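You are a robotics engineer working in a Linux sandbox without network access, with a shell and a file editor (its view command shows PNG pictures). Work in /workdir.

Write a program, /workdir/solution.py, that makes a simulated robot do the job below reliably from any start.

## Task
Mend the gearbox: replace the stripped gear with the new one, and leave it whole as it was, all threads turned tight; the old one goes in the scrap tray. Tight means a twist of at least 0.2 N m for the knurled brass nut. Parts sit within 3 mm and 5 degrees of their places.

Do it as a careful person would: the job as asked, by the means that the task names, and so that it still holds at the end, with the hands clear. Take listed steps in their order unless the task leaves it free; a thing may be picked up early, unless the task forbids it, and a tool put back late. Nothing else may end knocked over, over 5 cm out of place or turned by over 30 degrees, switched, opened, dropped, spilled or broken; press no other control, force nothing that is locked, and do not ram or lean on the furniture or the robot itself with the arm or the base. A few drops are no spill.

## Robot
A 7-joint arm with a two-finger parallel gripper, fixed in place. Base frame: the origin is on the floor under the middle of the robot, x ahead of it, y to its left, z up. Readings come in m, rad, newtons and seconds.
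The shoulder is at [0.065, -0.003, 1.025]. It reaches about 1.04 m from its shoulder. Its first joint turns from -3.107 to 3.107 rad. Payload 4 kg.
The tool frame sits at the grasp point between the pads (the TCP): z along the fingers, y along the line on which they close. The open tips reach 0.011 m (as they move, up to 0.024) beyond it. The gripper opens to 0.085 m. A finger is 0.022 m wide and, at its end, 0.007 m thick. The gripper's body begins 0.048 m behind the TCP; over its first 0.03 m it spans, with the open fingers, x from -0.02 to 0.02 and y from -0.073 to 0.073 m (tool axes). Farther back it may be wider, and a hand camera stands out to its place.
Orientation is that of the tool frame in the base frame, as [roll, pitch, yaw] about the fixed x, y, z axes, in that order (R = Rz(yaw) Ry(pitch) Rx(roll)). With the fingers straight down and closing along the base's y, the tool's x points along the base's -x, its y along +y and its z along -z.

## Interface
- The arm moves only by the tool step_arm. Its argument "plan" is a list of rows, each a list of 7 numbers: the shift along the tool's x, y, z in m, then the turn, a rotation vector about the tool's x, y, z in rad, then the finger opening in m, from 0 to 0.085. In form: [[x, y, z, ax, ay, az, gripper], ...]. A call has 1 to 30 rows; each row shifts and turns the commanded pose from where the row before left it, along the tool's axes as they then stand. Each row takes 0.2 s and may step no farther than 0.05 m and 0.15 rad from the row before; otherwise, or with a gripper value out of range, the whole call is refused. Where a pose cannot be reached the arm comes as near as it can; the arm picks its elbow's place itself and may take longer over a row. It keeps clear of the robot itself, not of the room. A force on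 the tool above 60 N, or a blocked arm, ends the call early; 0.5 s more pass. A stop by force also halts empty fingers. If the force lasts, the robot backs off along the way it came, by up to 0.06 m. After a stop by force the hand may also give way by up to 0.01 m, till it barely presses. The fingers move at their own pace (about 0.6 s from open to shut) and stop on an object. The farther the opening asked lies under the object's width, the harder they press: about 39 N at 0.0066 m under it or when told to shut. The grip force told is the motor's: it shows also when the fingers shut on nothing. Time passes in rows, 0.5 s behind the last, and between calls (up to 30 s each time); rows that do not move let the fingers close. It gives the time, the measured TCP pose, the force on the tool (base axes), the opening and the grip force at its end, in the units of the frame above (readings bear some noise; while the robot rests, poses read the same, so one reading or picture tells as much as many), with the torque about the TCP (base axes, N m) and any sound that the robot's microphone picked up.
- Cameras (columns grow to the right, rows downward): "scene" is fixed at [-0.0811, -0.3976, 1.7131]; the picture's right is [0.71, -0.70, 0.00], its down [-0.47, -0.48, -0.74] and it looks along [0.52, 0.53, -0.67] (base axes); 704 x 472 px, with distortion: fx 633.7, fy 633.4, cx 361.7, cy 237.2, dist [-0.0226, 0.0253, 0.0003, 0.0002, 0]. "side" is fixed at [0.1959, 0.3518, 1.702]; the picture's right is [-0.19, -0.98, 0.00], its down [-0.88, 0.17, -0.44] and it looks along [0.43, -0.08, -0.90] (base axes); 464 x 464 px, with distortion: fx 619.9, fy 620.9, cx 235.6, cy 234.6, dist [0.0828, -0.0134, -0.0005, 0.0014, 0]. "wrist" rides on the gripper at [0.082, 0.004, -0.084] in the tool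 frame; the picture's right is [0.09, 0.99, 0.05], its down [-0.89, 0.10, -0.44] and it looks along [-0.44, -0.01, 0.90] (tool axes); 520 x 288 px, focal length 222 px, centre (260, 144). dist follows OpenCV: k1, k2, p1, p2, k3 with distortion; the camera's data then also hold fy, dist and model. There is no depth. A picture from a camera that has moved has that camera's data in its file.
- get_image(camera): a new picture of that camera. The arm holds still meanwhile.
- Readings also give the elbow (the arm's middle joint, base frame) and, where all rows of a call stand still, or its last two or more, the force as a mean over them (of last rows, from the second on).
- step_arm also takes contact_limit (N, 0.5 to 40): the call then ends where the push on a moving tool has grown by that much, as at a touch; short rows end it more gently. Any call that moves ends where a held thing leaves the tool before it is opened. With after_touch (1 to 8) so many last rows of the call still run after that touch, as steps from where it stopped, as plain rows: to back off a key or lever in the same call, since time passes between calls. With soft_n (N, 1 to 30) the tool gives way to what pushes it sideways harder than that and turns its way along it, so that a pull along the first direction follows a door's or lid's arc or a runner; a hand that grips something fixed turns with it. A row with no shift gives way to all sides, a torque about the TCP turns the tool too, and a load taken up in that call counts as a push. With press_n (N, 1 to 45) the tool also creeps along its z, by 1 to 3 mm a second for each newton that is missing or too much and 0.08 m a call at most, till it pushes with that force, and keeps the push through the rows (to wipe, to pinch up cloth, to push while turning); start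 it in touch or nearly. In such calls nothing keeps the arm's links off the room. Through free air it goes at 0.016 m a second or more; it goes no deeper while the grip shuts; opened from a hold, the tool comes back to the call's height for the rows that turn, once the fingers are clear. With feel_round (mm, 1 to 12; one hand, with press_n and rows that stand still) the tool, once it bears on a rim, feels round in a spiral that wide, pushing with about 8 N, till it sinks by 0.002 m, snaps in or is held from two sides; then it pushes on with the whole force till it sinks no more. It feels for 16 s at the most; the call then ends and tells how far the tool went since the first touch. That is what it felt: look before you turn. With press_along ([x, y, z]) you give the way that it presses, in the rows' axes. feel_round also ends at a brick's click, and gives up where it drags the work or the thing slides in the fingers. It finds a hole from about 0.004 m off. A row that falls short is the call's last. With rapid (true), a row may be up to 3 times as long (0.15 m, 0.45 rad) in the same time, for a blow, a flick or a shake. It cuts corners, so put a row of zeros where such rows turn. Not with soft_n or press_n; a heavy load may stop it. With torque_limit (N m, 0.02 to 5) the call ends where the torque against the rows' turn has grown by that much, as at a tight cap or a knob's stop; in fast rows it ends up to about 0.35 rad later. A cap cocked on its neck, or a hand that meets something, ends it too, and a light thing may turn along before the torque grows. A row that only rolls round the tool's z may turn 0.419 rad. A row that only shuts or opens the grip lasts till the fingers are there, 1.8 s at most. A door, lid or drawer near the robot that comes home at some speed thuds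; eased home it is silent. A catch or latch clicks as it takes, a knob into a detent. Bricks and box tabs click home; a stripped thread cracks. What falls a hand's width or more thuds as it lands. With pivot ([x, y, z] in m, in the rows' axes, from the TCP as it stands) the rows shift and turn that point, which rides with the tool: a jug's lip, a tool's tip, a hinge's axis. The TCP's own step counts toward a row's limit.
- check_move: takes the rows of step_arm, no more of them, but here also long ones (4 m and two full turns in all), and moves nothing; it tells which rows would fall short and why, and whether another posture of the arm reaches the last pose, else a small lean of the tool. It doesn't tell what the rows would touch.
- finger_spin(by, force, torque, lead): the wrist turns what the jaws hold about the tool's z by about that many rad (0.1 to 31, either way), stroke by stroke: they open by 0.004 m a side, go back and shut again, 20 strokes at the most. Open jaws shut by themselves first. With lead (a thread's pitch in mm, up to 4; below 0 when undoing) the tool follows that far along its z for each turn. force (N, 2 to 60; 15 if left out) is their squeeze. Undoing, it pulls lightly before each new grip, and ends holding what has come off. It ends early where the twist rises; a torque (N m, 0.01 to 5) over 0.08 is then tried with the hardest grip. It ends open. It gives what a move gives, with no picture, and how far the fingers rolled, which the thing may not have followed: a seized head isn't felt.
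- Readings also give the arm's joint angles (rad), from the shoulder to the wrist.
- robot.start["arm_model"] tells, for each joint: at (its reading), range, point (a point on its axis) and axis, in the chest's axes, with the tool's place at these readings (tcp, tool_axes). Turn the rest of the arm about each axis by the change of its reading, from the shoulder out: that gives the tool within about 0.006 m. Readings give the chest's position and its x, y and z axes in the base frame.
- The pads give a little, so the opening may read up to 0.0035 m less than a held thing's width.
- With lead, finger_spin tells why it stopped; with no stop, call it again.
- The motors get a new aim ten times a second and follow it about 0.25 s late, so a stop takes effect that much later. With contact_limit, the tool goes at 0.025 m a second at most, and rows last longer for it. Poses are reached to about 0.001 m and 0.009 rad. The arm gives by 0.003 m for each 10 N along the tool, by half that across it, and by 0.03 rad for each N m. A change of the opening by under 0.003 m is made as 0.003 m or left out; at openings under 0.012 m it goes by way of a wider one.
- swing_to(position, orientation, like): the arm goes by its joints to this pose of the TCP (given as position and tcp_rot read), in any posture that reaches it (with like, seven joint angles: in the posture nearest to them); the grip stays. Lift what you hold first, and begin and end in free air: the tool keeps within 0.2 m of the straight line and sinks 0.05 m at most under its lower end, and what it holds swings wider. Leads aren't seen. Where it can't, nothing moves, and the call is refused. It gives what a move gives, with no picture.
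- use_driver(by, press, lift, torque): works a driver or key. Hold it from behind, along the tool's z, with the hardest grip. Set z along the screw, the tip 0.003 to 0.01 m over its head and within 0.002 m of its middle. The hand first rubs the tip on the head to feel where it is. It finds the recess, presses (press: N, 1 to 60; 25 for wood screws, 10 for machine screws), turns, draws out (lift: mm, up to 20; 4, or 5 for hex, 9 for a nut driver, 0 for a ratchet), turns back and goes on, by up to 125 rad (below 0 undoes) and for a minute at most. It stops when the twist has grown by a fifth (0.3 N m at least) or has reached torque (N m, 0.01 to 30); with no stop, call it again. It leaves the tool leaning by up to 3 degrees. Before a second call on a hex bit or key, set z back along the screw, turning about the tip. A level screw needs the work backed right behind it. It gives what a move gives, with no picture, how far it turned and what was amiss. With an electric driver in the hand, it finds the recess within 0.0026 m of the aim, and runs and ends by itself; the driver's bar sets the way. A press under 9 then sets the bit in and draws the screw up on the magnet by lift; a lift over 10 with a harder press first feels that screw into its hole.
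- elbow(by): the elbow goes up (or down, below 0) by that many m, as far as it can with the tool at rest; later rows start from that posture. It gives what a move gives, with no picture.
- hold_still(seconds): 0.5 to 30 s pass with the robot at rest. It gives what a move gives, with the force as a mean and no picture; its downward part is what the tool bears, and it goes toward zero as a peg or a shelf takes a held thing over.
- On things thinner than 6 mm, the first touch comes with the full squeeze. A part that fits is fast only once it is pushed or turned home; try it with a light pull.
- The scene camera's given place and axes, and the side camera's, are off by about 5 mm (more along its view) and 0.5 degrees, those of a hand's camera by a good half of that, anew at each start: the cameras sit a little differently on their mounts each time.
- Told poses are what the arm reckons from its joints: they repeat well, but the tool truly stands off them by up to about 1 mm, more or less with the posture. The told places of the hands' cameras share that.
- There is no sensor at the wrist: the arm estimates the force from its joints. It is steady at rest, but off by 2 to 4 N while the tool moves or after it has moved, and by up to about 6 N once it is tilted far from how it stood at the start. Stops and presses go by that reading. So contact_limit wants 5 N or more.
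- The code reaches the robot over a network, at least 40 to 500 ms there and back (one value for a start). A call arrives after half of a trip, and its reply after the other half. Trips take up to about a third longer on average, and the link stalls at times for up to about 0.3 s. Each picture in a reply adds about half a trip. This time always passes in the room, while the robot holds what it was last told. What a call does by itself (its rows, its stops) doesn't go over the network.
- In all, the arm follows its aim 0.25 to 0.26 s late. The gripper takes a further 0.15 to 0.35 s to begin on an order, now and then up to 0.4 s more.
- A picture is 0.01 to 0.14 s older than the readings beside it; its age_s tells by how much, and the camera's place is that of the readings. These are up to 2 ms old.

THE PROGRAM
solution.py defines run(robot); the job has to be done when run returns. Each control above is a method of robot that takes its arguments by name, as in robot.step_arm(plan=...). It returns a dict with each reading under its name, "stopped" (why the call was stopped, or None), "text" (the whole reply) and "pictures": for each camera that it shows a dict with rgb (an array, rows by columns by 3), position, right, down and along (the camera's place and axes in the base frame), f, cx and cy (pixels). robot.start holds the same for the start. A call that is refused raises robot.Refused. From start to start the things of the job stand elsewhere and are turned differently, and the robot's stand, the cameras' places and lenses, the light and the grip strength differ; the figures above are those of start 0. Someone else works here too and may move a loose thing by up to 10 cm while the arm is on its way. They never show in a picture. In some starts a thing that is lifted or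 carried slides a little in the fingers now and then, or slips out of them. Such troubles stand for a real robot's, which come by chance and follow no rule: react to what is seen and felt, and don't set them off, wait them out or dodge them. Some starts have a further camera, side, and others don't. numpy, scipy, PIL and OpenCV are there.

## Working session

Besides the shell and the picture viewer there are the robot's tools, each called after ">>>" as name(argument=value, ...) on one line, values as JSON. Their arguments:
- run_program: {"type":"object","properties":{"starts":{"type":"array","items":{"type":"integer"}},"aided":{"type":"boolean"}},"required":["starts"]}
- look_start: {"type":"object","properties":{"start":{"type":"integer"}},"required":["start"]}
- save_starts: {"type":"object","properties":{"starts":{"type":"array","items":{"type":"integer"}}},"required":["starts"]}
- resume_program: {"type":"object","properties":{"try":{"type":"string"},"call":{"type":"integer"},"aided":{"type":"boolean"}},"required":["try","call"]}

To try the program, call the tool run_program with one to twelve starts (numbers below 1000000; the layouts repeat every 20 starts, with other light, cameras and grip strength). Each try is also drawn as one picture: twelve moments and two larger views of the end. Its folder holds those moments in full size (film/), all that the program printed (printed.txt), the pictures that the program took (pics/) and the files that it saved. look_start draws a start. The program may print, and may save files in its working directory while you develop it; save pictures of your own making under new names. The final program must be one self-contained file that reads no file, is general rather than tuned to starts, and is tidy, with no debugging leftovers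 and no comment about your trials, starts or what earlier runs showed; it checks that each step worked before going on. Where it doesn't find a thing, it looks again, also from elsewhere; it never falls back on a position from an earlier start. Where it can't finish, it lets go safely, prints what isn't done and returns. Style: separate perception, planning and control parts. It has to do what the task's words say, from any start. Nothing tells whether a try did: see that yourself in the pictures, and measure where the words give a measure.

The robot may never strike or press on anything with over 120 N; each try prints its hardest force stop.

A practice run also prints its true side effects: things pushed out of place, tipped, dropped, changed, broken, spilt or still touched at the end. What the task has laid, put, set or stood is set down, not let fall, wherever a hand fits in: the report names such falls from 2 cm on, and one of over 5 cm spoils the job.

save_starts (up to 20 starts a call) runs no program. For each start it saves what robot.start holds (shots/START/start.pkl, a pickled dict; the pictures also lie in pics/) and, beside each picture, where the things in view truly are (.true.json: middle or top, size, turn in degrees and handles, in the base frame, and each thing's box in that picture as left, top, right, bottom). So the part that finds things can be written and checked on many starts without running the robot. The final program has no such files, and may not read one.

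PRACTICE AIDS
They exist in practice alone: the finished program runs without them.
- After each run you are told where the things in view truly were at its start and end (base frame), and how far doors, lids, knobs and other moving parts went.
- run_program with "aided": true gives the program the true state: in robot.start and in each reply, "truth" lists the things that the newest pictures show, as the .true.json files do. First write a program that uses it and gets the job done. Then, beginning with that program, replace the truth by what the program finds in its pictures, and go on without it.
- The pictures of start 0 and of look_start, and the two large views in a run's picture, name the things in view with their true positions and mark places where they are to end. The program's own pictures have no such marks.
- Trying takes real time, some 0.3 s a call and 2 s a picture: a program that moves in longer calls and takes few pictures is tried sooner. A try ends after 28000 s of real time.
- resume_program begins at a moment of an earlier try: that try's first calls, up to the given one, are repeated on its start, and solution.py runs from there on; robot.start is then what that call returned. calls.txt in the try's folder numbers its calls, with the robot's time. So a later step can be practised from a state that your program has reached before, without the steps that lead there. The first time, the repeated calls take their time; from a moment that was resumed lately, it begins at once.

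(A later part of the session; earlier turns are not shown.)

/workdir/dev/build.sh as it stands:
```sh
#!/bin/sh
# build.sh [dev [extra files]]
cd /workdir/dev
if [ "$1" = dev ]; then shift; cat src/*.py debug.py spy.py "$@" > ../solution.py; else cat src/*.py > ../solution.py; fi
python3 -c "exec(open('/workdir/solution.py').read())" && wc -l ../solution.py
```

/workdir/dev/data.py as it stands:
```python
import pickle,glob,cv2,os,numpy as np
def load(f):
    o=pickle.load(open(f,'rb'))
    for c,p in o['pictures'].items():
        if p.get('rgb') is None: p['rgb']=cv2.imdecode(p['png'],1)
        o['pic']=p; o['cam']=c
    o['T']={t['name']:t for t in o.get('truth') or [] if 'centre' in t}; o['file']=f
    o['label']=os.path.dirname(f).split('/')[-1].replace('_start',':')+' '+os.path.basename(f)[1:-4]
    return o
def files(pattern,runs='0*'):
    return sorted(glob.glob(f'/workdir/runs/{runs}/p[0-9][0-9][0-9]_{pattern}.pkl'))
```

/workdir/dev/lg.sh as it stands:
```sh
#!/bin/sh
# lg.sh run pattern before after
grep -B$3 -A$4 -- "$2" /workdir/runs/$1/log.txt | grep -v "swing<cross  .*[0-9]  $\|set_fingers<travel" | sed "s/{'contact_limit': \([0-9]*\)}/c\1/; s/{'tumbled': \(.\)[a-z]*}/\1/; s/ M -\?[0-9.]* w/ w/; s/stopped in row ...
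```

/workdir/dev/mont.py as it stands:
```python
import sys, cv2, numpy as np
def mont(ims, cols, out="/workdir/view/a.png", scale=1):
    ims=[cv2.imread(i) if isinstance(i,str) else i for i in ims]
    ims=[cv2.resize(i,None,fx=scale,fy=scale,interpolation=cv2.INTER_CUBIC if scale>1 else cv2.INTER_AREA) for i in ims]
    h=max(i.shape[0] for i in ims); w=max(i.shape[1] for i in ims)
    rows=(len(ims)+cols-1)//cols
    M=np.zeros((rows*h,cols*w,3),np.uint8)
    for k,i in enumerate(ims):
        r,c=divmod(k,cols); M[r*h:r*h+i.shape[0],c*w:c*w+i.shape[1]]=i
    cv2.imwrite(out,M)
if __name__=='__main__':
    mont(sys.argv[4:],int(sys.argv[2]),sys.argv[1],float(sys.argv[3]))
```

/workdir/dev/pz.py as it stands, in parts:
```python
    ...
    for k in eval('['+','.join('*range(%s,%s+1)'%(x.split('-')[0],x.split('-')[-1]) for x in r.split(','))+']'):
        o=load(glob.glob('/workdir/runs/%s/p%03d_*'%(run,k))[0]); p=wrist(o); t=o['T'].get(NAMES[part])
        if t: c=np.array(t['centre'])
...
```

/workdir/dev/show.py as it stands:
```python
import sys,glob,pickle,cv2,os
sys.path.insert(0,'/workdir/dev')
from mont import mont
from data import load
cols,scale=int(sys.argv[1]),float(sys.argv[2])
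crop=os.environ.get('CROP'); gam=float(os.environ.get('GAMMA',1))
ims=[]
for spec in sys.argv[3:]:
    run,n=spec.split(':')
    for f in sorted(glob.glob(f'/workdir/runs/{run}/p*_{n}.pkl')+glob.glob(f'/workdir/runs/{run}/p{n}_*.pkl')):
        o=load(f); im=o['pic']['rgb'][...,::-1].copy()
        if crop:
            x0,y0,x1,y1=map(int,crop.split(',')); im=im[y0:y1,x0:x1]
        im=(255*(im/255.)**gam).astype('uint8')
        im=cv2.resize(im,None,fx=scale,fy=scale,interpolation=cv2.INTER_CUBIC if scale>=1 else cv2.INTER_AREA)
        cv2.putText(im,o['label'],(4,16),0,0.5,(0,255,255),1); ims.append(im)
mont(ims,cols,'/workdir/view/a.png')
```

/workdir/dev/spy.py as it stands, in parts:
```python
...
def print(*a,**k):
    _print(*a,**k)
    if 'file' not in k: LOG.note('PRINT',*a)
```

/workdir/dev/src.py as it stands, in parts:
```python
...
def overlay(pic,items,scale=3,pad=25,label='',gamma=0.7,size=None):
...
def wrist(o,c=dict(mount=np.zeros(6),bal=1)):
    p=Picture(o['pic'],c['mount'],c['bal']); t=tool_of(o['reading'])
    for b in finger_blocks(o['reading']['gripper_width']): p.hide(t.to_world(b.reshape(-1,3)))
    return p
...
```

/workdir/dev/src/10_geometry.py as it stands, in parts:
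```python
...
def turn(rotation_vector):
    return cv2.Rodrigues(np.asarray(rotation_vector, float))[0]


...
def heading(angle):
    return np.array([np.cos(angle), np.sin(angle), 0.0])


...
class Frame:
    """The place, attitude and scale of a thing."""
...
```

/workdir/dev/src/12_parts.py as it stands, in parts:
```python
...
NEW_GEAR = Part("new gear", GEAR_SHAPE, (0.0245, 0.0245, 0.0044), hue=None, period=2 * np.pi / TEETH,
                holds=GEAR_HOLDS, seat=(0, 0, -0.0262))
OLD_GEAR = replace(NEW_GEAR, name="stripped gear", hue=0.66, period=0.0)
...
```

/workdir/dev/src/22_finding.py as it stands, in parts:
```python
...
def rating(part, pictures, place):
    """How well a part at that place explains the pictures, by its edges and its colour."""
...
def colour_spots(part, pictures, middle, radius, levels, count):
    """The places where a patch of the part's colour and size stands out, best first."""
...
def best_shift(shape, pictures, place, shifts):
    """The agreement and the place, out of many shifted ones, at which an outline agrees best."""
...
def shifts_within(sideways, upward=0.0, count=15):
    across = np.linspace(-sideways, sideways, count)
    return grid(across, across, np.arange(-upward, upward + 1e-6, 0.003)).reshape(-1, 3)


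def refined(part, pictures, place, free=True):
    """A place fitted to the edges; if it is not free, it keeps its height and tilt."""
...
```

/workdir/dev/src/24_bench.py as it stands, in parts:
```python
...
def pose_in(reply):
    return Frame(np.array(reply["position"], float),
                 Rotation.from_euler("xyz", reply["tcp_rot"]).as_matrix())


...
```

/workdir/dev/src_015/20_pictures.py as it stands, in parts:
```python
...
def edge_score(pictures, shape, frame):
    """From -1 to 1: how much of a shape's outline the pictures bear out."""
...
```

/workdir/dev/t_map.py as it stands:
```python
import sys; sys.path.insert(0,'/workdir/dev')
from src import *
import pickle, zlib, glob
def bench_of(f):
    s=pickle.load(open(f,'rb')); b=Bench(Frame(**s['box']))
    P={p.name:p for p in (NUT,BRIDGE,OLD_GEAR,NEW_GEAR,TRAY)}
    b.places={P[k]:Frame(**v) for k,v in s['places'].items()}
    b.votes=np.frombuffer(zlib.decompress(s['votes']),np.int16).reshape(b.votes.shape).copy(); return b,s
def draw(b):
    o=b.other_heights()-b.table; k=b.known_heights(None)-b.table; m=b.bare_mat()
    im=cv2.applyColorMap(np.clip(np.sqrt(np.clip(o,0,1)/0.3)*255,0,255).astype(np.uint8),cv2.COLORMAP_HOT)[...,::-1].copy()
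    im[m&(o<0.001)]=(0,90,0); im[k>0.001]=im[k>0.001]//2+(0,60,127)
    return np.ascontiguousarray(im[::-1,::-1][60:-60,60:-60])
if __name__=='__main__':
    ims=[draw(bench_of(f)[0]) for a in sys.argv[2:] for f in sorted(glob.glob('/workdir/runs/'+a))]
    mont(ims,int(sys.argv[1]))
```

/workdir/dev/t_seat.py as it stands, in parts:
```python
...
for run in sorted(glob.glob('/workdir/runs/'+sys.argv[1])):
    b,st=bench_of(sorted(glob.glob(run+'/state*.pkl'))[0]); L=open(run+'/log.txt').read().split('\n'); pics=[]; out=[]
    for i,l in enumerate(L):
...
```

View /workdir/view/a.png

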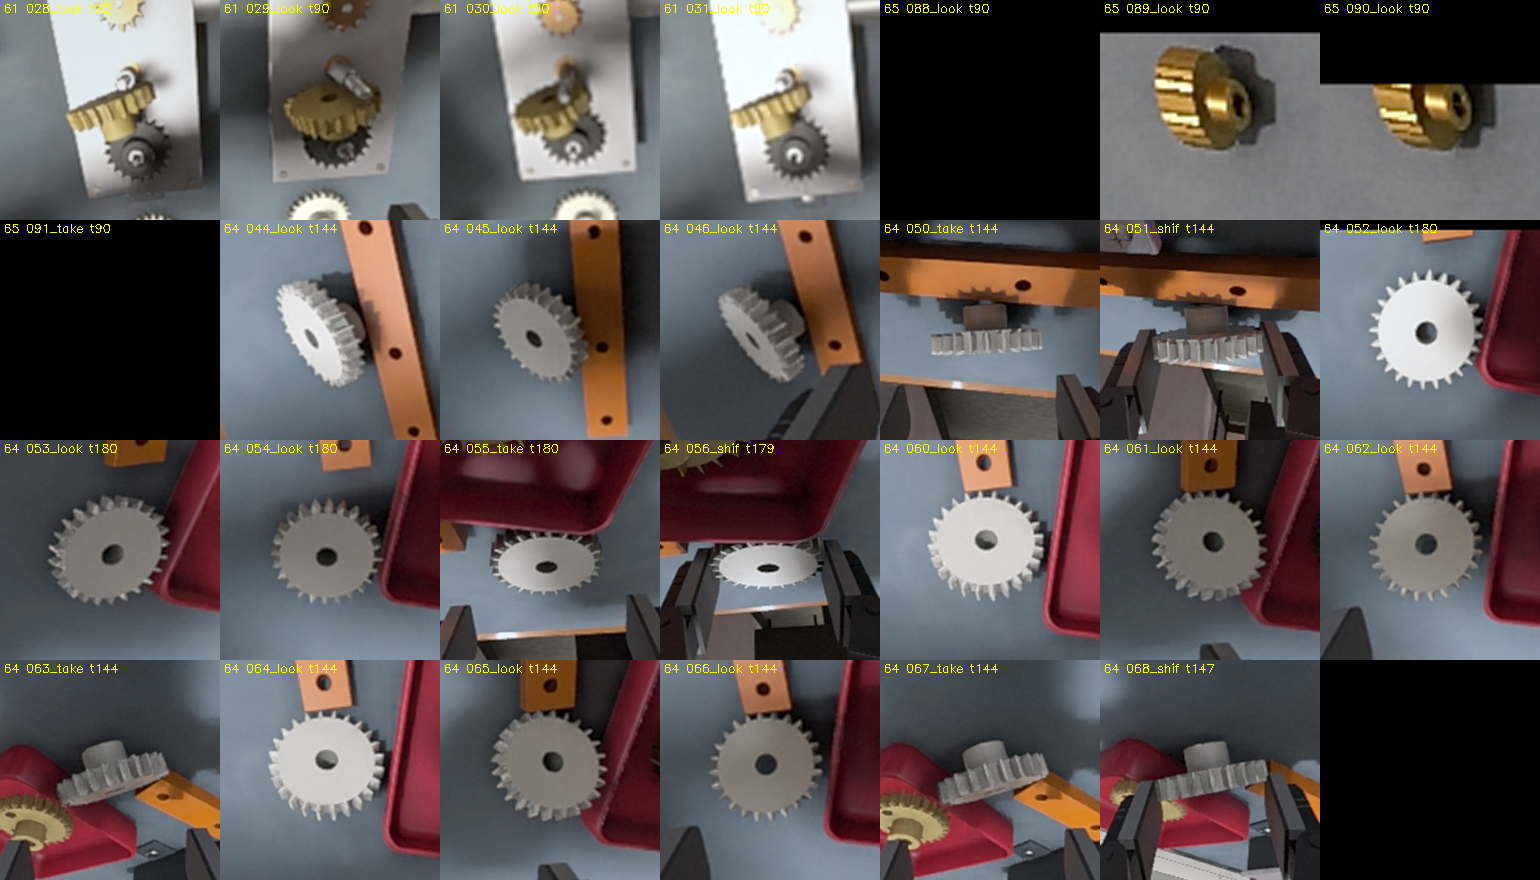

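```bash
cd /workdir; F='cross<travel\|swing\|PIC\|rise<\|travel<look\|survey'; dev/lg.sh 020_start22 "FORCED DROP new" 2 60 200 | grep -v "$F"; echo; dev/lg.sh 020_start65 "FORCED DROP brass" 2 65 200 | grep -v "$F"; echo;  dev/lg.sh 020_start64 "FORCED DROP new" 2 190 170 | grep -v "$F"
```

```text
  # FORCED DROP new gear ['cross','travel','thread_on','fit']
  # PRINT Trying again: the new gear is not between the pads.
194 563.8  set_fingers<let_go  [0.5029,0.1701,0.8637] [-3.142,0.003,1.599] F [-0.8,-0.2,-1.1] w 0.0333 0.0   
195 565.4  release<free_hand  [0.5023,0.1697,0.8895] [3.14,0.002,1.599] F [-0.6,-1.1,-1.6] w 0.0333 0.1   
  # on_stud new gear  None 0.0s
  # best_match new gear F (0.6888,'[444.7 136.3 759.5 y-7 t180]') 0.3s
  # best_match new gear T (0.7155,'[444.7 136.4 759.6 y-7 t179]') 2.7s
  # best_match new gear F (0.63,'[444.5 136.3 759.5 y4 t180]') 0.3s
  # best_match new gear T (0.6327,'[444.5 136.4 759.6 y5 t179]') 3.0s
  # best_match stripped gear F (0.5606,'[648.7 100.5 748.5 y1 t0]') 0.1s
  # grasp new gear  ('[441.6 137.7 775.6 y155 t150]','G[5.3 -0.0 15.6 y147 t30]') 0.1s
218 600.5  travel<take  [0.4415,0.1377,0.8] [-3.142,0.524,2.704] F [0.6,-1.2,1.4] w 0.0623 0.1   
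  # tracked new gear  [445.0 136.4 759.5 y4 t180] 0.0s
220 603.6  feel_to<take c6 [0.4418,0.1378,0.7753] [3.14,0.524,2.704] F [0.1,-1.5,1.4] w 0.0623 0.2   
221 605.1  set_fingers<close_on  [0.4416,0.1377,0.7754] [3.14,0.524,2.704] F [0.5,-1.4,2.0] w 0.05 37.8   
  # shift_in_hand new gear  -0.0002 0.0s
223 607.0  feel_to<lift_free c25 [0.4417,0.138,0.7838] [3.14,0.524,2.704] F [0.1,-1.7,-1.3] w 0.05 38.0   
  # PRINT Trying again: the new gear has to be gripped anew,squarely.
224 608.4  feel_to<lift_free c25 [0.4422,0.1381,0.7911] [-3.142,0.524,2.704] F [0.3,-1.8,-1.1] w 0.05 37.8   
  # parking  [487.4 77.8 769.3 y155 t119] 0.1s
228 619.8  travel<park  [0.4876,0.0776,0.7895] [3.14,-1.054,2.708] F [-2.0,0.7,0.4] w 0.05 38.0   
229 620.9  feel_to<travel c6 [0.4874,0.0776,0.7854] [3.14,-1.054,2.707] F [-1.9,0.0,0.0] w 0.05 38.0   
230 623.7  lower_to<park c6 [0.4876,0.0772,0.772] [3.14,-1.054,2.707] F [-2.2,0.0,1.7] w 0.05 37.4  TOUCH 
231 625.1  set_fingers<let_go  [0.4877,0.0772,0.772] [3.14,-1.054,2.707] F [-1.7,0.0,1.1] w 0.0629 0.1   
232 626.6  release<park  [0.4873,0.078,0.7973] [3.14,-1.052,2.707] F [-2.6,-0.1,-0.2] w 0.0629 0.0   

  # FORCED DROP brass nut ['cross','travel','thread_on','screw_on']
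  # PRINT Trying again: the brass nut is not between the pads.
259 539.9  set_fingers<let_go  [0.6714,0.0893,0.8462] [-3.14,-0.003,1.469] F [-0.3,1.8,-2.5] w 0.038 0.2   
260 541.3  release<free_hand  [0.6713,0.089,0.8712] [-3.14,-0.003,1.471] F [0.5,2.3,-1.0] w 0.038 0.0   
  # on_stud brass nut  None 0.0s
  # best_match brass nut F (0.2388,'[689.3 183.5 746.3 y-0 t0]') 0.2s
  # best_match brass nut T (0.4342,'[748.8 -41.5 750.0 y-0 t174]') 2.9s
  # on_stud brass nut  None 0.0s
  # best_match brass nut F (0.3592,'[749.3 -47.5 741.2 y-0 t180]') 0.4s
  # best_match brass nut T (0.501,'[751.9 -43.2 754.7 y115 t142]') 2.4s
  # on_stud brass nut  None 0.0s
  # best_match brass nut F (0.3251,'[752.1 -48.3 741.2 y0 t180]') 0.3s
  # best_match brass nut T (0.5146,'[752.6 -43.5 752.6 y114 t144]') 3.1s

  # FORCED DROP new gear ['cross','travel','thread_on','fit']
  # PRINT Trying again: the new gear is not between the pads.
212 522.6  set_fingers<let_go  [0.6329,0.2803,0.8513] [3.14,-0.002,1.564] F [0.8,1.7,0.1] w 0.0324 0.2   
213 524.8  release<free_hand  [0.6327,0.2805,0.8764] [3.14,-0.002,1.562] F [-0.1,-0.3,-1.9] w 0.0324 0.1   
  # on_stud new gear  None 0.0s
  # best_match new gear F (0.2143,'[549.3 336.1 740.2 y6 t0]') 0.4s
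  # best_match new gear T (0.7136,'[543.6 247.2 752.8 y172 t144]') 2.7s
  # best_match brass nut F (0.2584,'[567.7 289.7 740.4 y0 t180]') 0.3s
  # best_match new gear F (0.2675,'[542.5 247.0 750.6 y-1 t180]') 0.3s
  # best_match new gear T (0.6502,'[543.7 247.5 752.7 y-120 t144]') 2.1s
  # grasp new gear  ('[547.4 245.3 769.0 y11 t149]','G[5.2 0.0 16.0 y108 t65]') 0.0s
237 557.5  travel<take  [0.5474,0.2454,0.8039] [-2.965,0.517,0.187] F [0.9,-0.5,-0.4] w 0.0599 0.1   
238 558.9  feel_to<travel c6 [0.5473,0.2451,0.7935] [-2.965,0.517,0.185] F [0.9,0.0,-0.4] w 0.0599 0.0   
  # tracked new gear  [544.2 247.5 752.7 y-127 t144] 0.0s
240 561.6  feel_to<take c6 [0.5479,0.2436,0.7689] [-2.896,0.524,0.12] F [0.6,-0.7,-1.1] w 0.0599 0.1   
241 562.8  set_fingers<close_on  [0.5476,0.2439,0.7691] [-2.896,0.526,0.116] F [1.0,-0.9,-2.0] w 0.0473 43.5   
  # shift_in_hand new gear  -0.0005 0.0s
243 564.2  feel_to<lift_free c25 [0.5483,0.2433,0.7772] [-2.895,0.524,0.115] F [0.2,-0.1,-1.5] w 0.0473 43.1   
  # PRINT Trying again: the new gear has to be gripped anew,squarely.
244 565.4  feel_to<lift_free c25 [0.5478,0.2434,0.7851] [-2.895,0.524,0.115] F [1.4,-0.1,-1.8] w 0.0473 42.8   
  # parking  [539.6 141.2 758.8 y3 t119] 0.2s
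248 574.4  travel<park  [0.5391,0.1408,0.7747] [3.138,-1.054,0.059] F [0.4,0.2,0.1] w 0.0473 42.9   ('q',[0.86,1.155,0.41,2.477,-0.316,-1.297,-0.574])
249 576.8  lower_to<park c6 [0.5393,0.1417,0.7622] [3.14,-1.054,0.059] F [-0.4,0.1,1.6] w 0.0473 43.3  TOUCH ('q',[0.857,1.194,0.396,2.459,-0.33,-1.314,-0.583])
250 578.0  set_fingers<let_go  [0.5397,0.1411,0.7621] [3.138,-1.054,0.059] F [0.0,0.3,1.0] w 0.0599 0.1   ('q',[0.855,1.194,0.398,2.459,-0.326,-1.314,-0.583])
251 579.5  release<park  [0.5393,0.1408,0.7875] [3.138,-1.054,0.059] F [-0.6,-0.2,-0.6] w 0.0599 0.1   ('q',[0.859,1.107,0.417,2.491,-0.3,-1.272,-0.553])
  # best_match new gear F (0.6229,'[585.9 145.5 750.6 y4 t180]') 0.2s
  # best_match new gear T (0.6409,'[585.8 145.7 751.0 y4 t179]') 2.2s
  # grasp new gear  ('[589.3 145.7 767.1 y3 t150]','G[5.3 0.0 16.0 y-1 t30]') 0.0s
268 608.8  travel<take  [0.5896,0.1452,0.7925] [-3.138,0.522,0.054] F [-0.1,0.2,-0.7] w 0.0599 0.1   
  # tracked new gear  [585.0 145.4 750.6 y-2 t180] 0.0s
270 611.4  feel_to<take c6 [0.5889,0.1448,0.7672] [-3.14,0.525,-0.056] F [0.7,-0.3,-0.5] w 0.0599 0.1   
271 612.8  set_fingers<close_on  [0.5888,0.1449,0.7672] [-3.14,0.525,-0.056] F [0.5,-0.4,-0.3] w 0.0475 44.6   
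  # shift_in_hand new gear  -0.0002 0.0s
273 614.2  feel_to<lift_free c25 [0.5884,0.1446,0.7745] [-3.14,0.525,-0.056] F [0.6,1.0,-1.7] w 0.0475 44.2   
  # PRINT Trying again: the new gear has to be gripped anew,squarely.
274 615.5  feel_to<lift_free c25 [0.5883,0.1451,0.7829] [-3.14,0.525,-0.056] F [-0.1,0.8,-1.5] w 0.0475 44.1   
  # parking  [539.6 141.2 760.4 y3 t119] 0.3s
278 624.8  travel<park  [0.5394,0.1415,0.7758] [3.141,-1.058,0.051] F [0.0,-0.9,-1.6] w 0.0475 44.5   ('q',[0.942,1.183,0.511,2.478,-0.284,-1.258,-0.681])
279 627.2  lower_to<park c6 [0.5393,0.141,0.7646] [-3.137,-1.061,0.047] F [-0.5,-0.5,-0.6] w 0.0475 44.9  TOUCH ('q',[0.939,1.225,0.496,2.464,-0.304,-1.285,-0.695])
280 628.4  set_fingers<let_go  [0.5393,0.141,0.7646] [-3.137,-1.061,0.047] F [-0.1,-0.7,-1.1] w 0.0605 0.0   ('q',[0.939,1.225,0.496,2.464,-0.304,-1.285,-0.695])
281 629.8  release<park  [0.5391,0.141,0.7895] [-3.138,-1.061,0.047] F [1.0,0.5,-0.1] w 0.0605 0.0   ('q',[0.942,1.14,0.52,2.496,-0.271,-1.246,-0.663])
  # best_match new gear F (0.3007,'[594.6 161.3 750.6 y-6 t180]') 0.2s
  # best_match new gear T (0.6194,'[594.2 159.8 753.0 y-3 t143]') 2.5s
  # best_match stripped gear F (0.669,'[671.7 161.2 740.2 y-0 t0]') 0.2s
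  # best_match scrap tray F (0.609,'[668.9 160.8 746.5 y81 t0]') 0.2s
  # best_match new gear F (0.3553,'[594.5 161.1 750.6 y-7 t180]') 0.1s
  # best_match new gear T (0.5975,'[593.5 160.0 752.6 y-125 t147]') 2.2s
  # best_match bearing bridge F (0.7836,'[589.4 240.1 740.8 y-84 t0]') 0.5s
  # best_match stripped gear F (0.6547,'[671.3 160.8 740.2 y-0 t0]') 0.2s
  # best_match scrap tray F (0.7311,'[668.9 160.9 746.5 y81 t0]') 0.1s
  # grasp new gear  ('[589.4 159.2 775.2 y-131 t149]','G[8.4 0.9 21.5 y-27 t62]') 0.0s
310 680.1  travel<take  [0.589,0.1593,0.8033] [-2.979,0.515,-2.293] F [0.5,1.3,0.1] w 0.0605 0.0   
311 681.0  feel_to<travel c6 [0.589,0.1596,0.8002] [-2.981,0.515,-2.295] F [0.7,0.7,0.4] w 0.0605 0.1   
  # tracked new gear  None 0.0s
  # PRINT Trying again: the new gear has been moved.
  # best_match new gear F (0.3571,'[594.5 161.2 750.6 y-7 t180]') 0.1s
  # best_match new gear T (0.5999,'[593.6 159.9 752.5 y-126 t147]') 2.5s
  # best_match stripped gear F (0.6317,'[671.1 161.0 740.2 y1 t0]') 0.2s
  # grasp new gear  ('[589.5 159.0 775.3 y-130 t149]','G[8.4 0.9 21.5 y-23 t62]') 0.0s
334 723.8  travel<take  [0.5895,0.1589,0.8029] [-2.977,0.515,-2.266] F [-0.8,0.1,0.0] w 0.0605 0.1   
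335 724.6  feel_to<travel c6 [0.5894,0.1589,0.8003] [-2.977,0.515,-2.264] F [-1.6,0.7,-0.1] w 0.0605 0.1   
  # tracked new gear  [595.6 157.3 752.5 y-133 t147] 0.0s
337 727.4  feel_to<take c6 [0.5902,0.1576,0.775] [-2.912,0.53,-2.311] F [-0.5,-0.5,-0.4] w 0.0605 0.0   ('q',[0.49,0.77,0.354,2.079,-2.293,0.396,-0.435])
338 728.8  set_fingers<close_on  [0.5901,0.1576,0.7751] [-2.911,0.53,-2.32] F [-0.8,-0.8,0.1] w 0.0473 40.8   ('q',[0.497,0.77,0.358,2.08,-2.304,0.393,-0.438])
  # shift_in_hand new gear  0.0005 0.0s
340 730.2  feel_to<lift_free c25 [0.5901,0.1572,0.783] [-2.911,0.53,-2.32] F [-0.1,-1.3,-1.1] w 0.0473 40.8   ('q',[0.487,0.747,0.342,2.08,-2.279,0.368,-0.454])
  # PRINT Trying again: the new gear has to be gripped anew,squarely.
341 731.5  feel_to<lift_free c25 [0.5908,0.1574,0.7914] [-2.911,0.53,-2.32] F [-0.5,0.1,-0.5] w 0.0473 41.0   ('q',[0.471,0.723,0.319,2.075,-2.248,0.339,-0.475])
  # parking  [554.8 165.2 758.3 y-87 t119] 0.1s
345 735.6  feel_to<lift_free c25 [0.5785,0.1601,0.8112] [-2.712,0.011,-2.091] F [1.2,1.4,-2.0] w 0.0473 41.2   
  # parking  [554.8 165.2 758.3 y-87 t119] 0.1s
347 737.0  feel_to<lift_free c25 [0.5783,0.1595,0.8193] [-2.712,0.012,-2.091] F [0.7,0.4,-2.3] w 0.0473 40.8   
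  # parking  [554.8 165.2 758.3 y-87 t119] 0.1s
  # PRINT Stopped,as the new gear can't be laid down. Not done: fit the new gear; put the bridge back; screw the nut tight; see that the stripped gear is still in the tra
349 738.5  feel_to<lift_free c25 [0.5787,0.1594,0.8272] [-2.712,0.01,-2.091] F [0.9,0.0,-0.7] w 0.0473 40.7   
  # parking  [554.8 165.2 758.3 y-87 t119] 0.1s
351 739.9  feel_to<lift_free c25 [0.5789,0.1602,0.835] [-2.712,0.012,-2.091] F [0.3,-0.5,-1.8] w 0.0473 41.1   
  # parking  [554.8 165.2 758.3 y-87 t119] 0.1s
353 741.3  feel_to<lift_free c25 [0.5778,0.1596,0.8436] [-2.712,0.01,-2.091] F [0.0,-1.1,-0.9] w 0.0473 40.8   
  # parking  [554.8 165.2 758.3 y-87 t119] 0.1s
```

```bash
cd /workdir; dev/lg.sh 020_start65 "FORCED DROP brass" 0 190 200 | grep "#" | tail -n +12 | head -32; python3 dev/show.py 2 1 020_start65:088 020_start65:089 020_start65:090 020_start65:091
```

```text
  # on_stud brass nut  None 0.1s
  # best_match brass nut F (0.2637,'[1063.2 174.8 741.2 y-0 t180]') 0.4s
  # best_match brass nut T (0.3828,'[914.9 -31.1 771.7 y115 t146]') 4.1s
  # on_stud brass nut  None 0.1s
  # best_match brass nut F (0.3117,'[628.5 317.3 746.3 y0 t0]') 0.4s
  # best_match brass nut T (0.6451,'[917.9 235.0 803.4 y-0 t5]') 3.4s
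  # best_match brass nut F (0.1654,'[901.3 271.7 746.3 y-0 t0]') 0.1s
  # best_match brass nut T (0.7809,'[912.3 236.2 809.5 y0 t7]') 2.5s
  # grasp brass nut  ('[904.3 233.3 827.9 y30 t135]','G[-7.0 -0.0 19.0 y38 t129]') 0.0s
  # tracked brass nut  None 0.0s
  # PRINT Trying again: the brass nut has been moved.
  # best_match brass nut F (0.1474,'[939.4 273.0 741.2 y-0 t180]') 0.1s
  # best_match brass nut T (0.7738,'[912.7 236.0 809.2 y0 t7]') 2.4s
  # grasp brass nut  ('[904.8 232.9 827.6 y29 t135]','G[-7.0 -0.0 19.0 y38 t128]') 0.0s
  # tracked brass nut  None 0.0s
  # PRINT Trying again: the brass nut has been moved.
  # best_match brass nut F (0.1482,'[979.7 228.8 746.3 y-0 t0]') 0.1s
  # best_match brass nut T (0.7765,'[911.8 236.3 810.2 y0 t7]') 2.2s
  # grasp brass nut  ('[903.8 233.2 828.6 y29 t135]','G[-7.0 0.0 19.0 y39 t128]') 0.0s
  # tracked brass nut  None 0.0s
  # PRINT Trying again: the brass nut has been moved.
  # best_match brass nut F (0.1424,'[933.5 272.6 746.3 y-0 t0]') 0.1s
  # best_match brass nut T (0.7796,'[912.3 236.0 809.6 y0 t7]') 2.5s
  # grasp brass nut  ('[904.4 233.0 828.0 y29 t135]','G[-7.0 -0.0 19.0 y39 t128]') 0.0s
```

View /workdir/view/a.png

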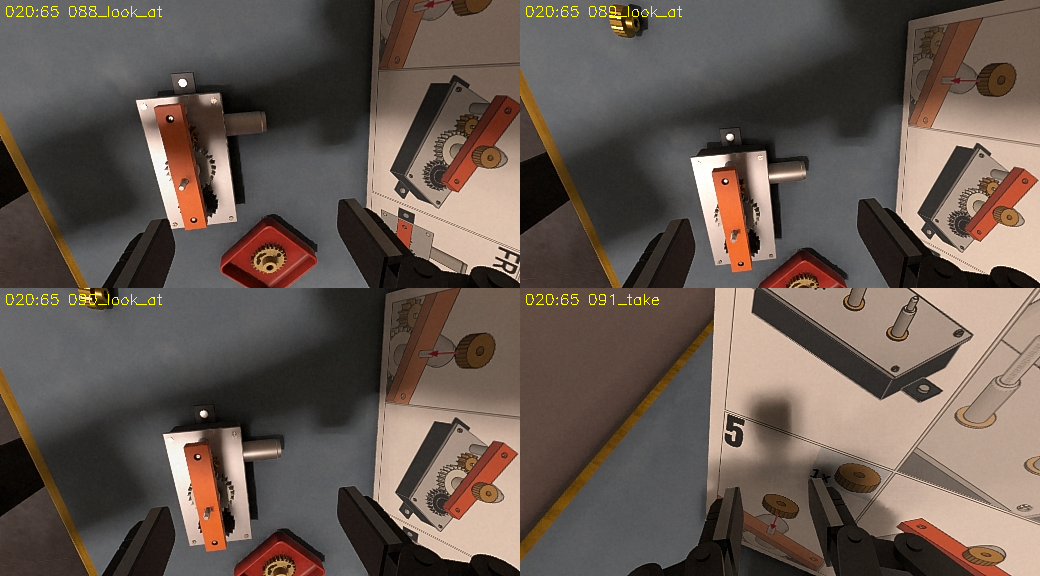

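View /workdir/runs/020_start22/film.png

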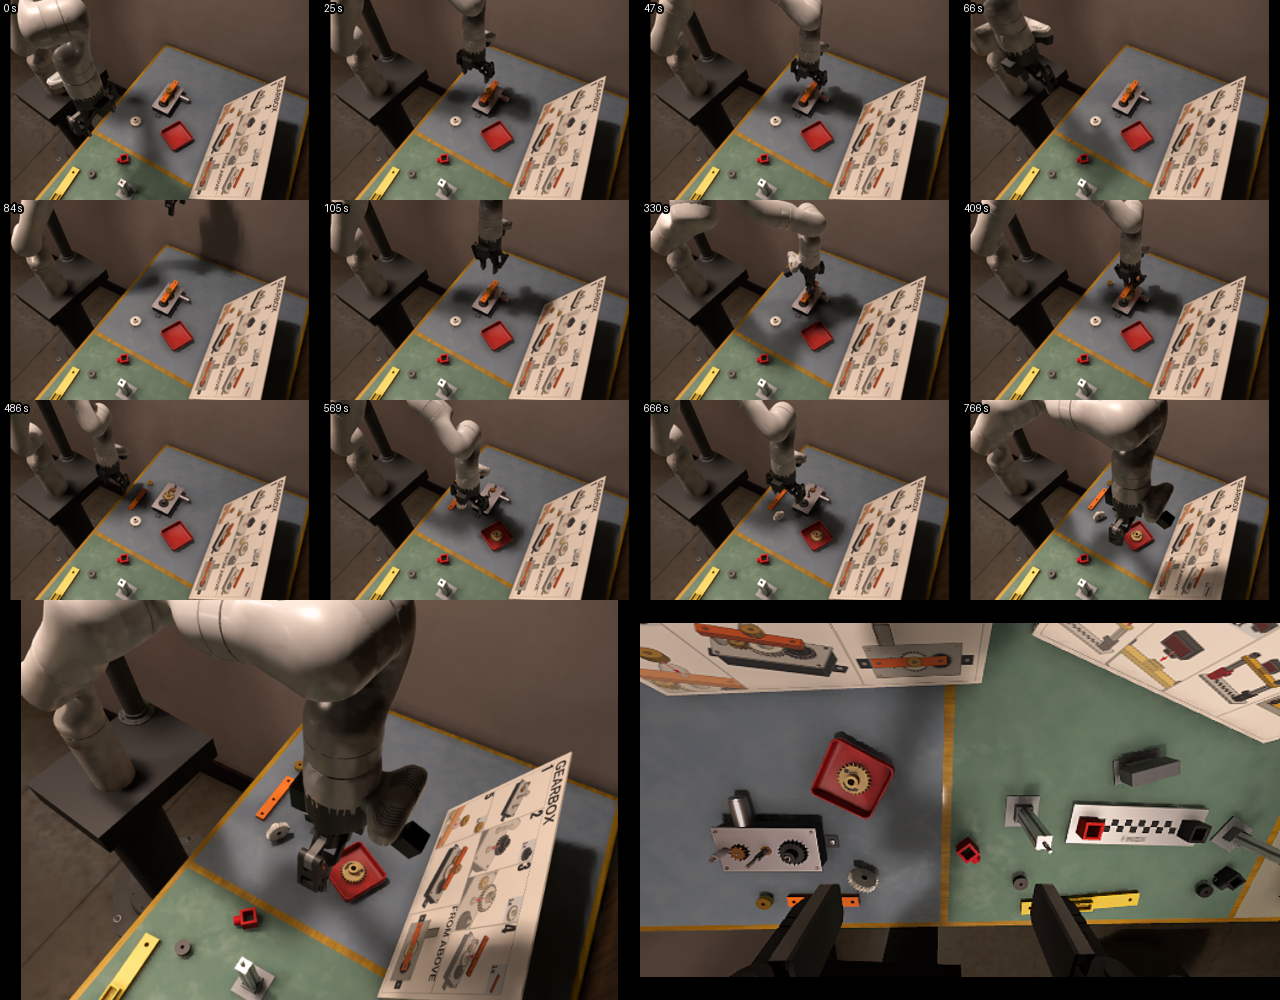

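```bash
cd /workdir; dev/lg.sh 020_start22 "FORCED DROP new" 0 190 200 | grep "best_m" | tail -n +6 | head; cat > /tmp/t.py <<'E'
import sys; sys.path.insert(0,'/workdir/dev')
from t_map import *
ims=[]
for run,ks,part,c in (('020_start61',(28,29,30),OLD_GEAR,(0.626,0.249,0.791)),('020_start22',(49,50,51),NEW_GEAR,None)):
    b,st=bench_of(sorted(glob.glob('/workdir/runs/'+run+'/state*.pkl'))[-1])
    O=[load(glob.glob('/workdir/runs/%s/p%03d_*'%(run,k))[0]) for k in ks]; V=[wrist(o,st) for o in O]
    print([t for t in O[0]['truth'] if 'gear' in t['name']], b.table)
    c=np.array(c or (0.473,0.085,b.table+0.024))
    print([s.origin*1e3 for s in colour_spots(part,V,c,0.13,b.table+0.0044+np.arange(0,0.075,0.008),6)])
    tried=[best_shift(part.shape,V,Frame(c,turn(np.pi/2*heading(a)),b.gearbox.scale),shifts_within(0.012,0.003,21)) for a in np.arange(72)*np.pi/36]
    R=[(rating(part,V,p),s,p) for s,g in sorted(tried,key=lambda t:-t[0])[:12] for p in [refined(part,V,g)]]
    r,s,p=max(R,key=lambda t:t[0]); print(r,s,p.origin,p.axes[:,2],edge_score(V,part.shape,p))
    ims+=[overlay(v,[(part.shape,p)],size=400,pad=15) for v in V]
mont(ims,3)
E
python3 /tmp/t.py
```

```text
  # best_match new gear F (0.125,'[476.0 88.7 759.5 y1 t180]') 0.2s
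  # best_match new gear T (0.3823,'[473.0 83.7 768.7 y62 t89]') 2.3s
  # best_match new gear F (0.1926,'[476.3 93.9 748.5 y-5 t0]') 0.3s
  # best_match new gear T (0.517,'[473.0 83.7 769.2 y65 t91]') 2.6s
  # best_match new gear F (0.1519,'[549.9 -66.3 748.5 y4 t0]') 0.2s
  # best_match new gear T (0.4467,'[472.8 83.8 768.9 y65 t90]') 2.1s
  # best_match new gear F (0.2063,'[878.6 -152.2 759.5 y-0 t180]') 0.6s
  # best_match new gear T (0.4583,'[946.8 -261.3 822.8 y-0 t38]') 2.3s
  # best_match new gear F (0.1649,'[611.8 -268.9 759.5 y-3 t180]') 0.5s
  # best_match new gear T (0.3141,'[1014.0 -237.0 752.4 y-5 t113]') 3.2s
[{'name': 'output gear', 'centre': [0.633, 0.218, 0.777], 'size': [0.043, 0.043, 0.021], 'yaw': -93.0, 'tilt': 0, 'foot_top_z': [0.767, 0.787]}, {'name': 'new gear', 'centre': [0.628, 0.127, 0.744], 'size': [0.051, 0.051, 0.021], 'yaw': -61.0, 'tilt': 0, 'foot_top_z': [0.734, 0.755]}, {'name': 'stripped gear', 'centre': [0.626, 0.245, 0.791], 'size': [0.051, 0.051, 0.021], 'yaw': 12.0, 'tilt': 90, 'foot_top_z': [0.756, 0.826]}] 0.7330158342454907
[array([524.58, 119.  , 737.42]), array([622.58, 237.42, 769.42]), array([532.75, 147.58, 761.42]), array([753.25, 225.17, 801.42]), array([496.  , 372.17, 809.42]), array([553.17, 168.  , 793.42])]
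0.4991289375055598 0.35308798119788326 [0.62 0.25 0.79] [ 0.19 -0.98  0.02] 0.4991289375055598
[] 0.7440279554747019
[array([469.58,  77.5 , 748.43]), array([600.25, 118.33, 748.43]), array([506.33, 175.5 , 748.43]), array([530.83, -45.  , 764.43]), array([600.25,  61.17, 780.43]), array([539.  , -20.5 , 796.43])]
0.43495660865410596 0.3188203296661772 [0.47 0.08 0.77] [-0.93  0.37  0.02] 0.4261300343434456
```

View /workdir/view/a.png

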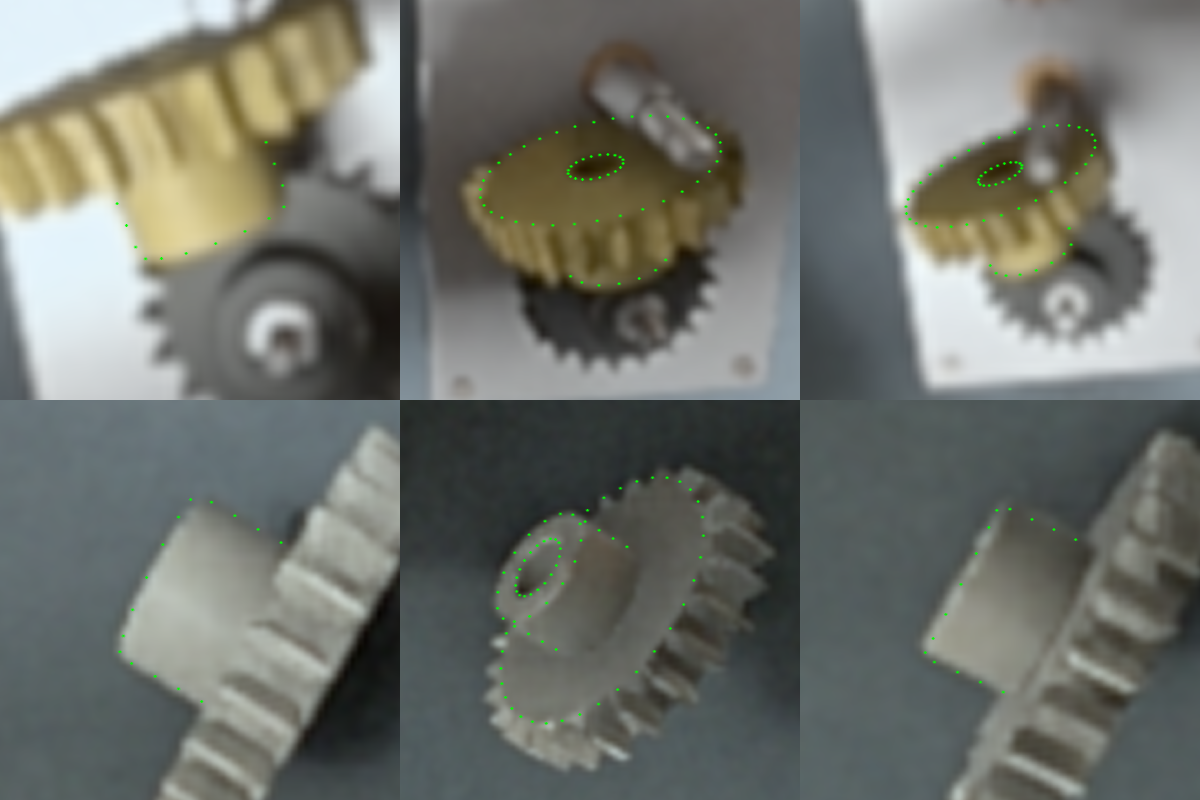

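```bash
cd /workdir; cat > dev/x_peek.py <<'E'

def _run(robot):
    def peek(tag):
        o=robot.get_image(camera='wrist'); print(tag,[(t['centre'],t['tilt']) for t in o['truth'] if t['name']=='new gear'])
    def go(d,w,n=1,**k):
        p=pose_in(LOG.last); o=robot.step_arm(plan=[[*(np.array(d)@p.axes/n).tolist(),0,0,0,w]]*n,**k); print(o['position'],o['wrist_force'],o['gripper_width'],o['stopped'])
    peek('start')
    go([0,0,-0.008],0.038,4); peek('down8')
    go([0,0,-0.016],0.038,8,contact_limit=6); peek('touch')
    go([0,0,0],0.06); peek('open')
    go([0,0,0.008],0.06); peek('up8')
    go([0,0,0.008],0.06); peek('up16')
E
dev/build.sh dev x_peek.py
```

```text
1805 ../solution.py
```

>>> resume_program(try="020_start64", call=248, aided=true)

```text
start 64: the program ran to its end; ended at 581 s after 11 calls; force stops 0; side effects: none; picture: runs/021_start64/film.png
truly, at the start (base frame, m): output gear middle [0.648, 0.286, 0.776], turned -87.0 degrees; new gear middle [0.565, 0.056, 0.746], turned 67.0 degrees; bearing bridge middle [0.646, 0.334, 0.791], turned -87.0 degrees; knurled brass nut middle [0.646, 0.327, 0.803], turned 18.0 degrees; stripped gear middle [0.646, 0.327, 0.776], turned -87.0 degrees; scrap tray top [0.66, 0.162, 0.74], turned 168.0 degrees
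truly, at the end (base frame, m): output gear middle [0.648, 0.286, 0.776], turned -87.0 degrees; new gear middle [0.585, 0.146, 0.746], turned -178.0 degrees; bearing bridge middle [0.589, 0.24, 0.741], turned -84.0 degrees; knurled brass nut middle [0.546, 0.343, 0.743], turned 167.0 degrees; stripped gear middle [0.662, 0.161, 0.75], turned 137.0 degrees; scrap tray top [0.663, 0.161, 0.74], turned 168.0 degrees; scrap tray middle [0.663, 0.161, 0.747], turned 168.0 degrees; knurled nut middle [0.51, -0.068, 0.743], turned -120.0 degrees; red lamp middle [0.632, -0.096, 0.749], turned -80.0 degrees; square pillar middle [0.729, -0.082, 0.803], turned -124.0 degrees; pillar stand middle [0.729, -0.082, 0.746], turned -124.0 degrees; leaflet middle [0.879, 0.371, 0.874], turned -86.0 degrees; gate foot middle [0.702, -0.257, 0.754], turned -107.0 degrees; crossbar middle [0.534, -0.307, 0.746], turned -93.0 degrees
start [([0.56, 0.142, 0.773], 82)]
[0.5396, 0.1418, 0.7666] [0.7, -1.0, 1.3] 0.0473 None
down8 [([0.56, 0.142, 0.765], 82)]
[0.5395, 0.1418, 0.7623] [0.1, -0.6, 1.5] 0.0473 stopped in row 5: the force on the tool changed by as much as was asked; the commanded pose now lies on the row's line, as far along as the tool got
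touch [([0.56, 0.142, 0.761], 82)]
[0.5397, 0.1417, 0.7623] [0.3, -0.6, 1.2] 0.0599 None
open [([0.585, 0.146, 0.746], 180)]
[0.5395, 0.1415, 0.7696] [0.4, 0.3, -1.0] 0.0599 None
up8 [([0.585, 0.146, 0.746], 180)]
[0.5396, 0.1414, 0.7781] [1.0, -0.7, -2.2] 0.0599 None
up16 [([0.585, 0.146, 0.746], 180)]
real 5 cpu 0
```

```bash
cd /workdir; CROP=110,0,410,288 python3 dev/show.py 6 0.85 '021_start64:peek'; sed -n '/^341 /,/^347 /p' runs/020_start64/log.txt | cut -c1-400
```

```text
341 731.5  feel_to<lift_free {'contact_limit': 25} [0.5908, 0.1574, 0.7914] [-2.911, 0.53, -2.32] F [-0.5, 0.1, -0.5] M -0.04 w 0.0473 41.0   ('q', [0.471, 0.723, 0.319, 2.075, -2.248, 0.339, -0.475])
  # parking  [554.8 165.2 758.3 y-87 t119] 0.1s
342 732.5  rise<travel  [0.5899, 0.1577, 0.8026] [-2.911, 0.53, -2.32] F [-0.5, 0.6, -0.2] M 0.0 w 0.0473 40.5   
343 734.2  swing<cross  [0.5791, 0.1598, 0.8032] [-2.712, 0.009, -2.091] F [1.9, 1.4, -0.7] M -0.05 w 0.0473 40.5   
344 swing_to REFUSED it found no way there; nothing moved
345 735.6  feel_to<lift_free {'contact_limit': 25} [0.5785, 0.1601, 0.8112] [-2.712, 0.011, -2.091] F [1.2, 1.4, -2.0] M -0.1 w 0.0473 41.2   
  # parking  [554.8 165.2 758.3 y-87 t119] 0.1s
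346 swing_to REFUSED it found no way there; nothing moved
347 737.0  feel_to<lift_free {'contact_limit': 25} [0.5783, 0.1595, 0.8193] [-2.712, 0.012, -2.091] F [0.7, 0.4, -2.3] M -0.02 w 0.0473 40.8   
```

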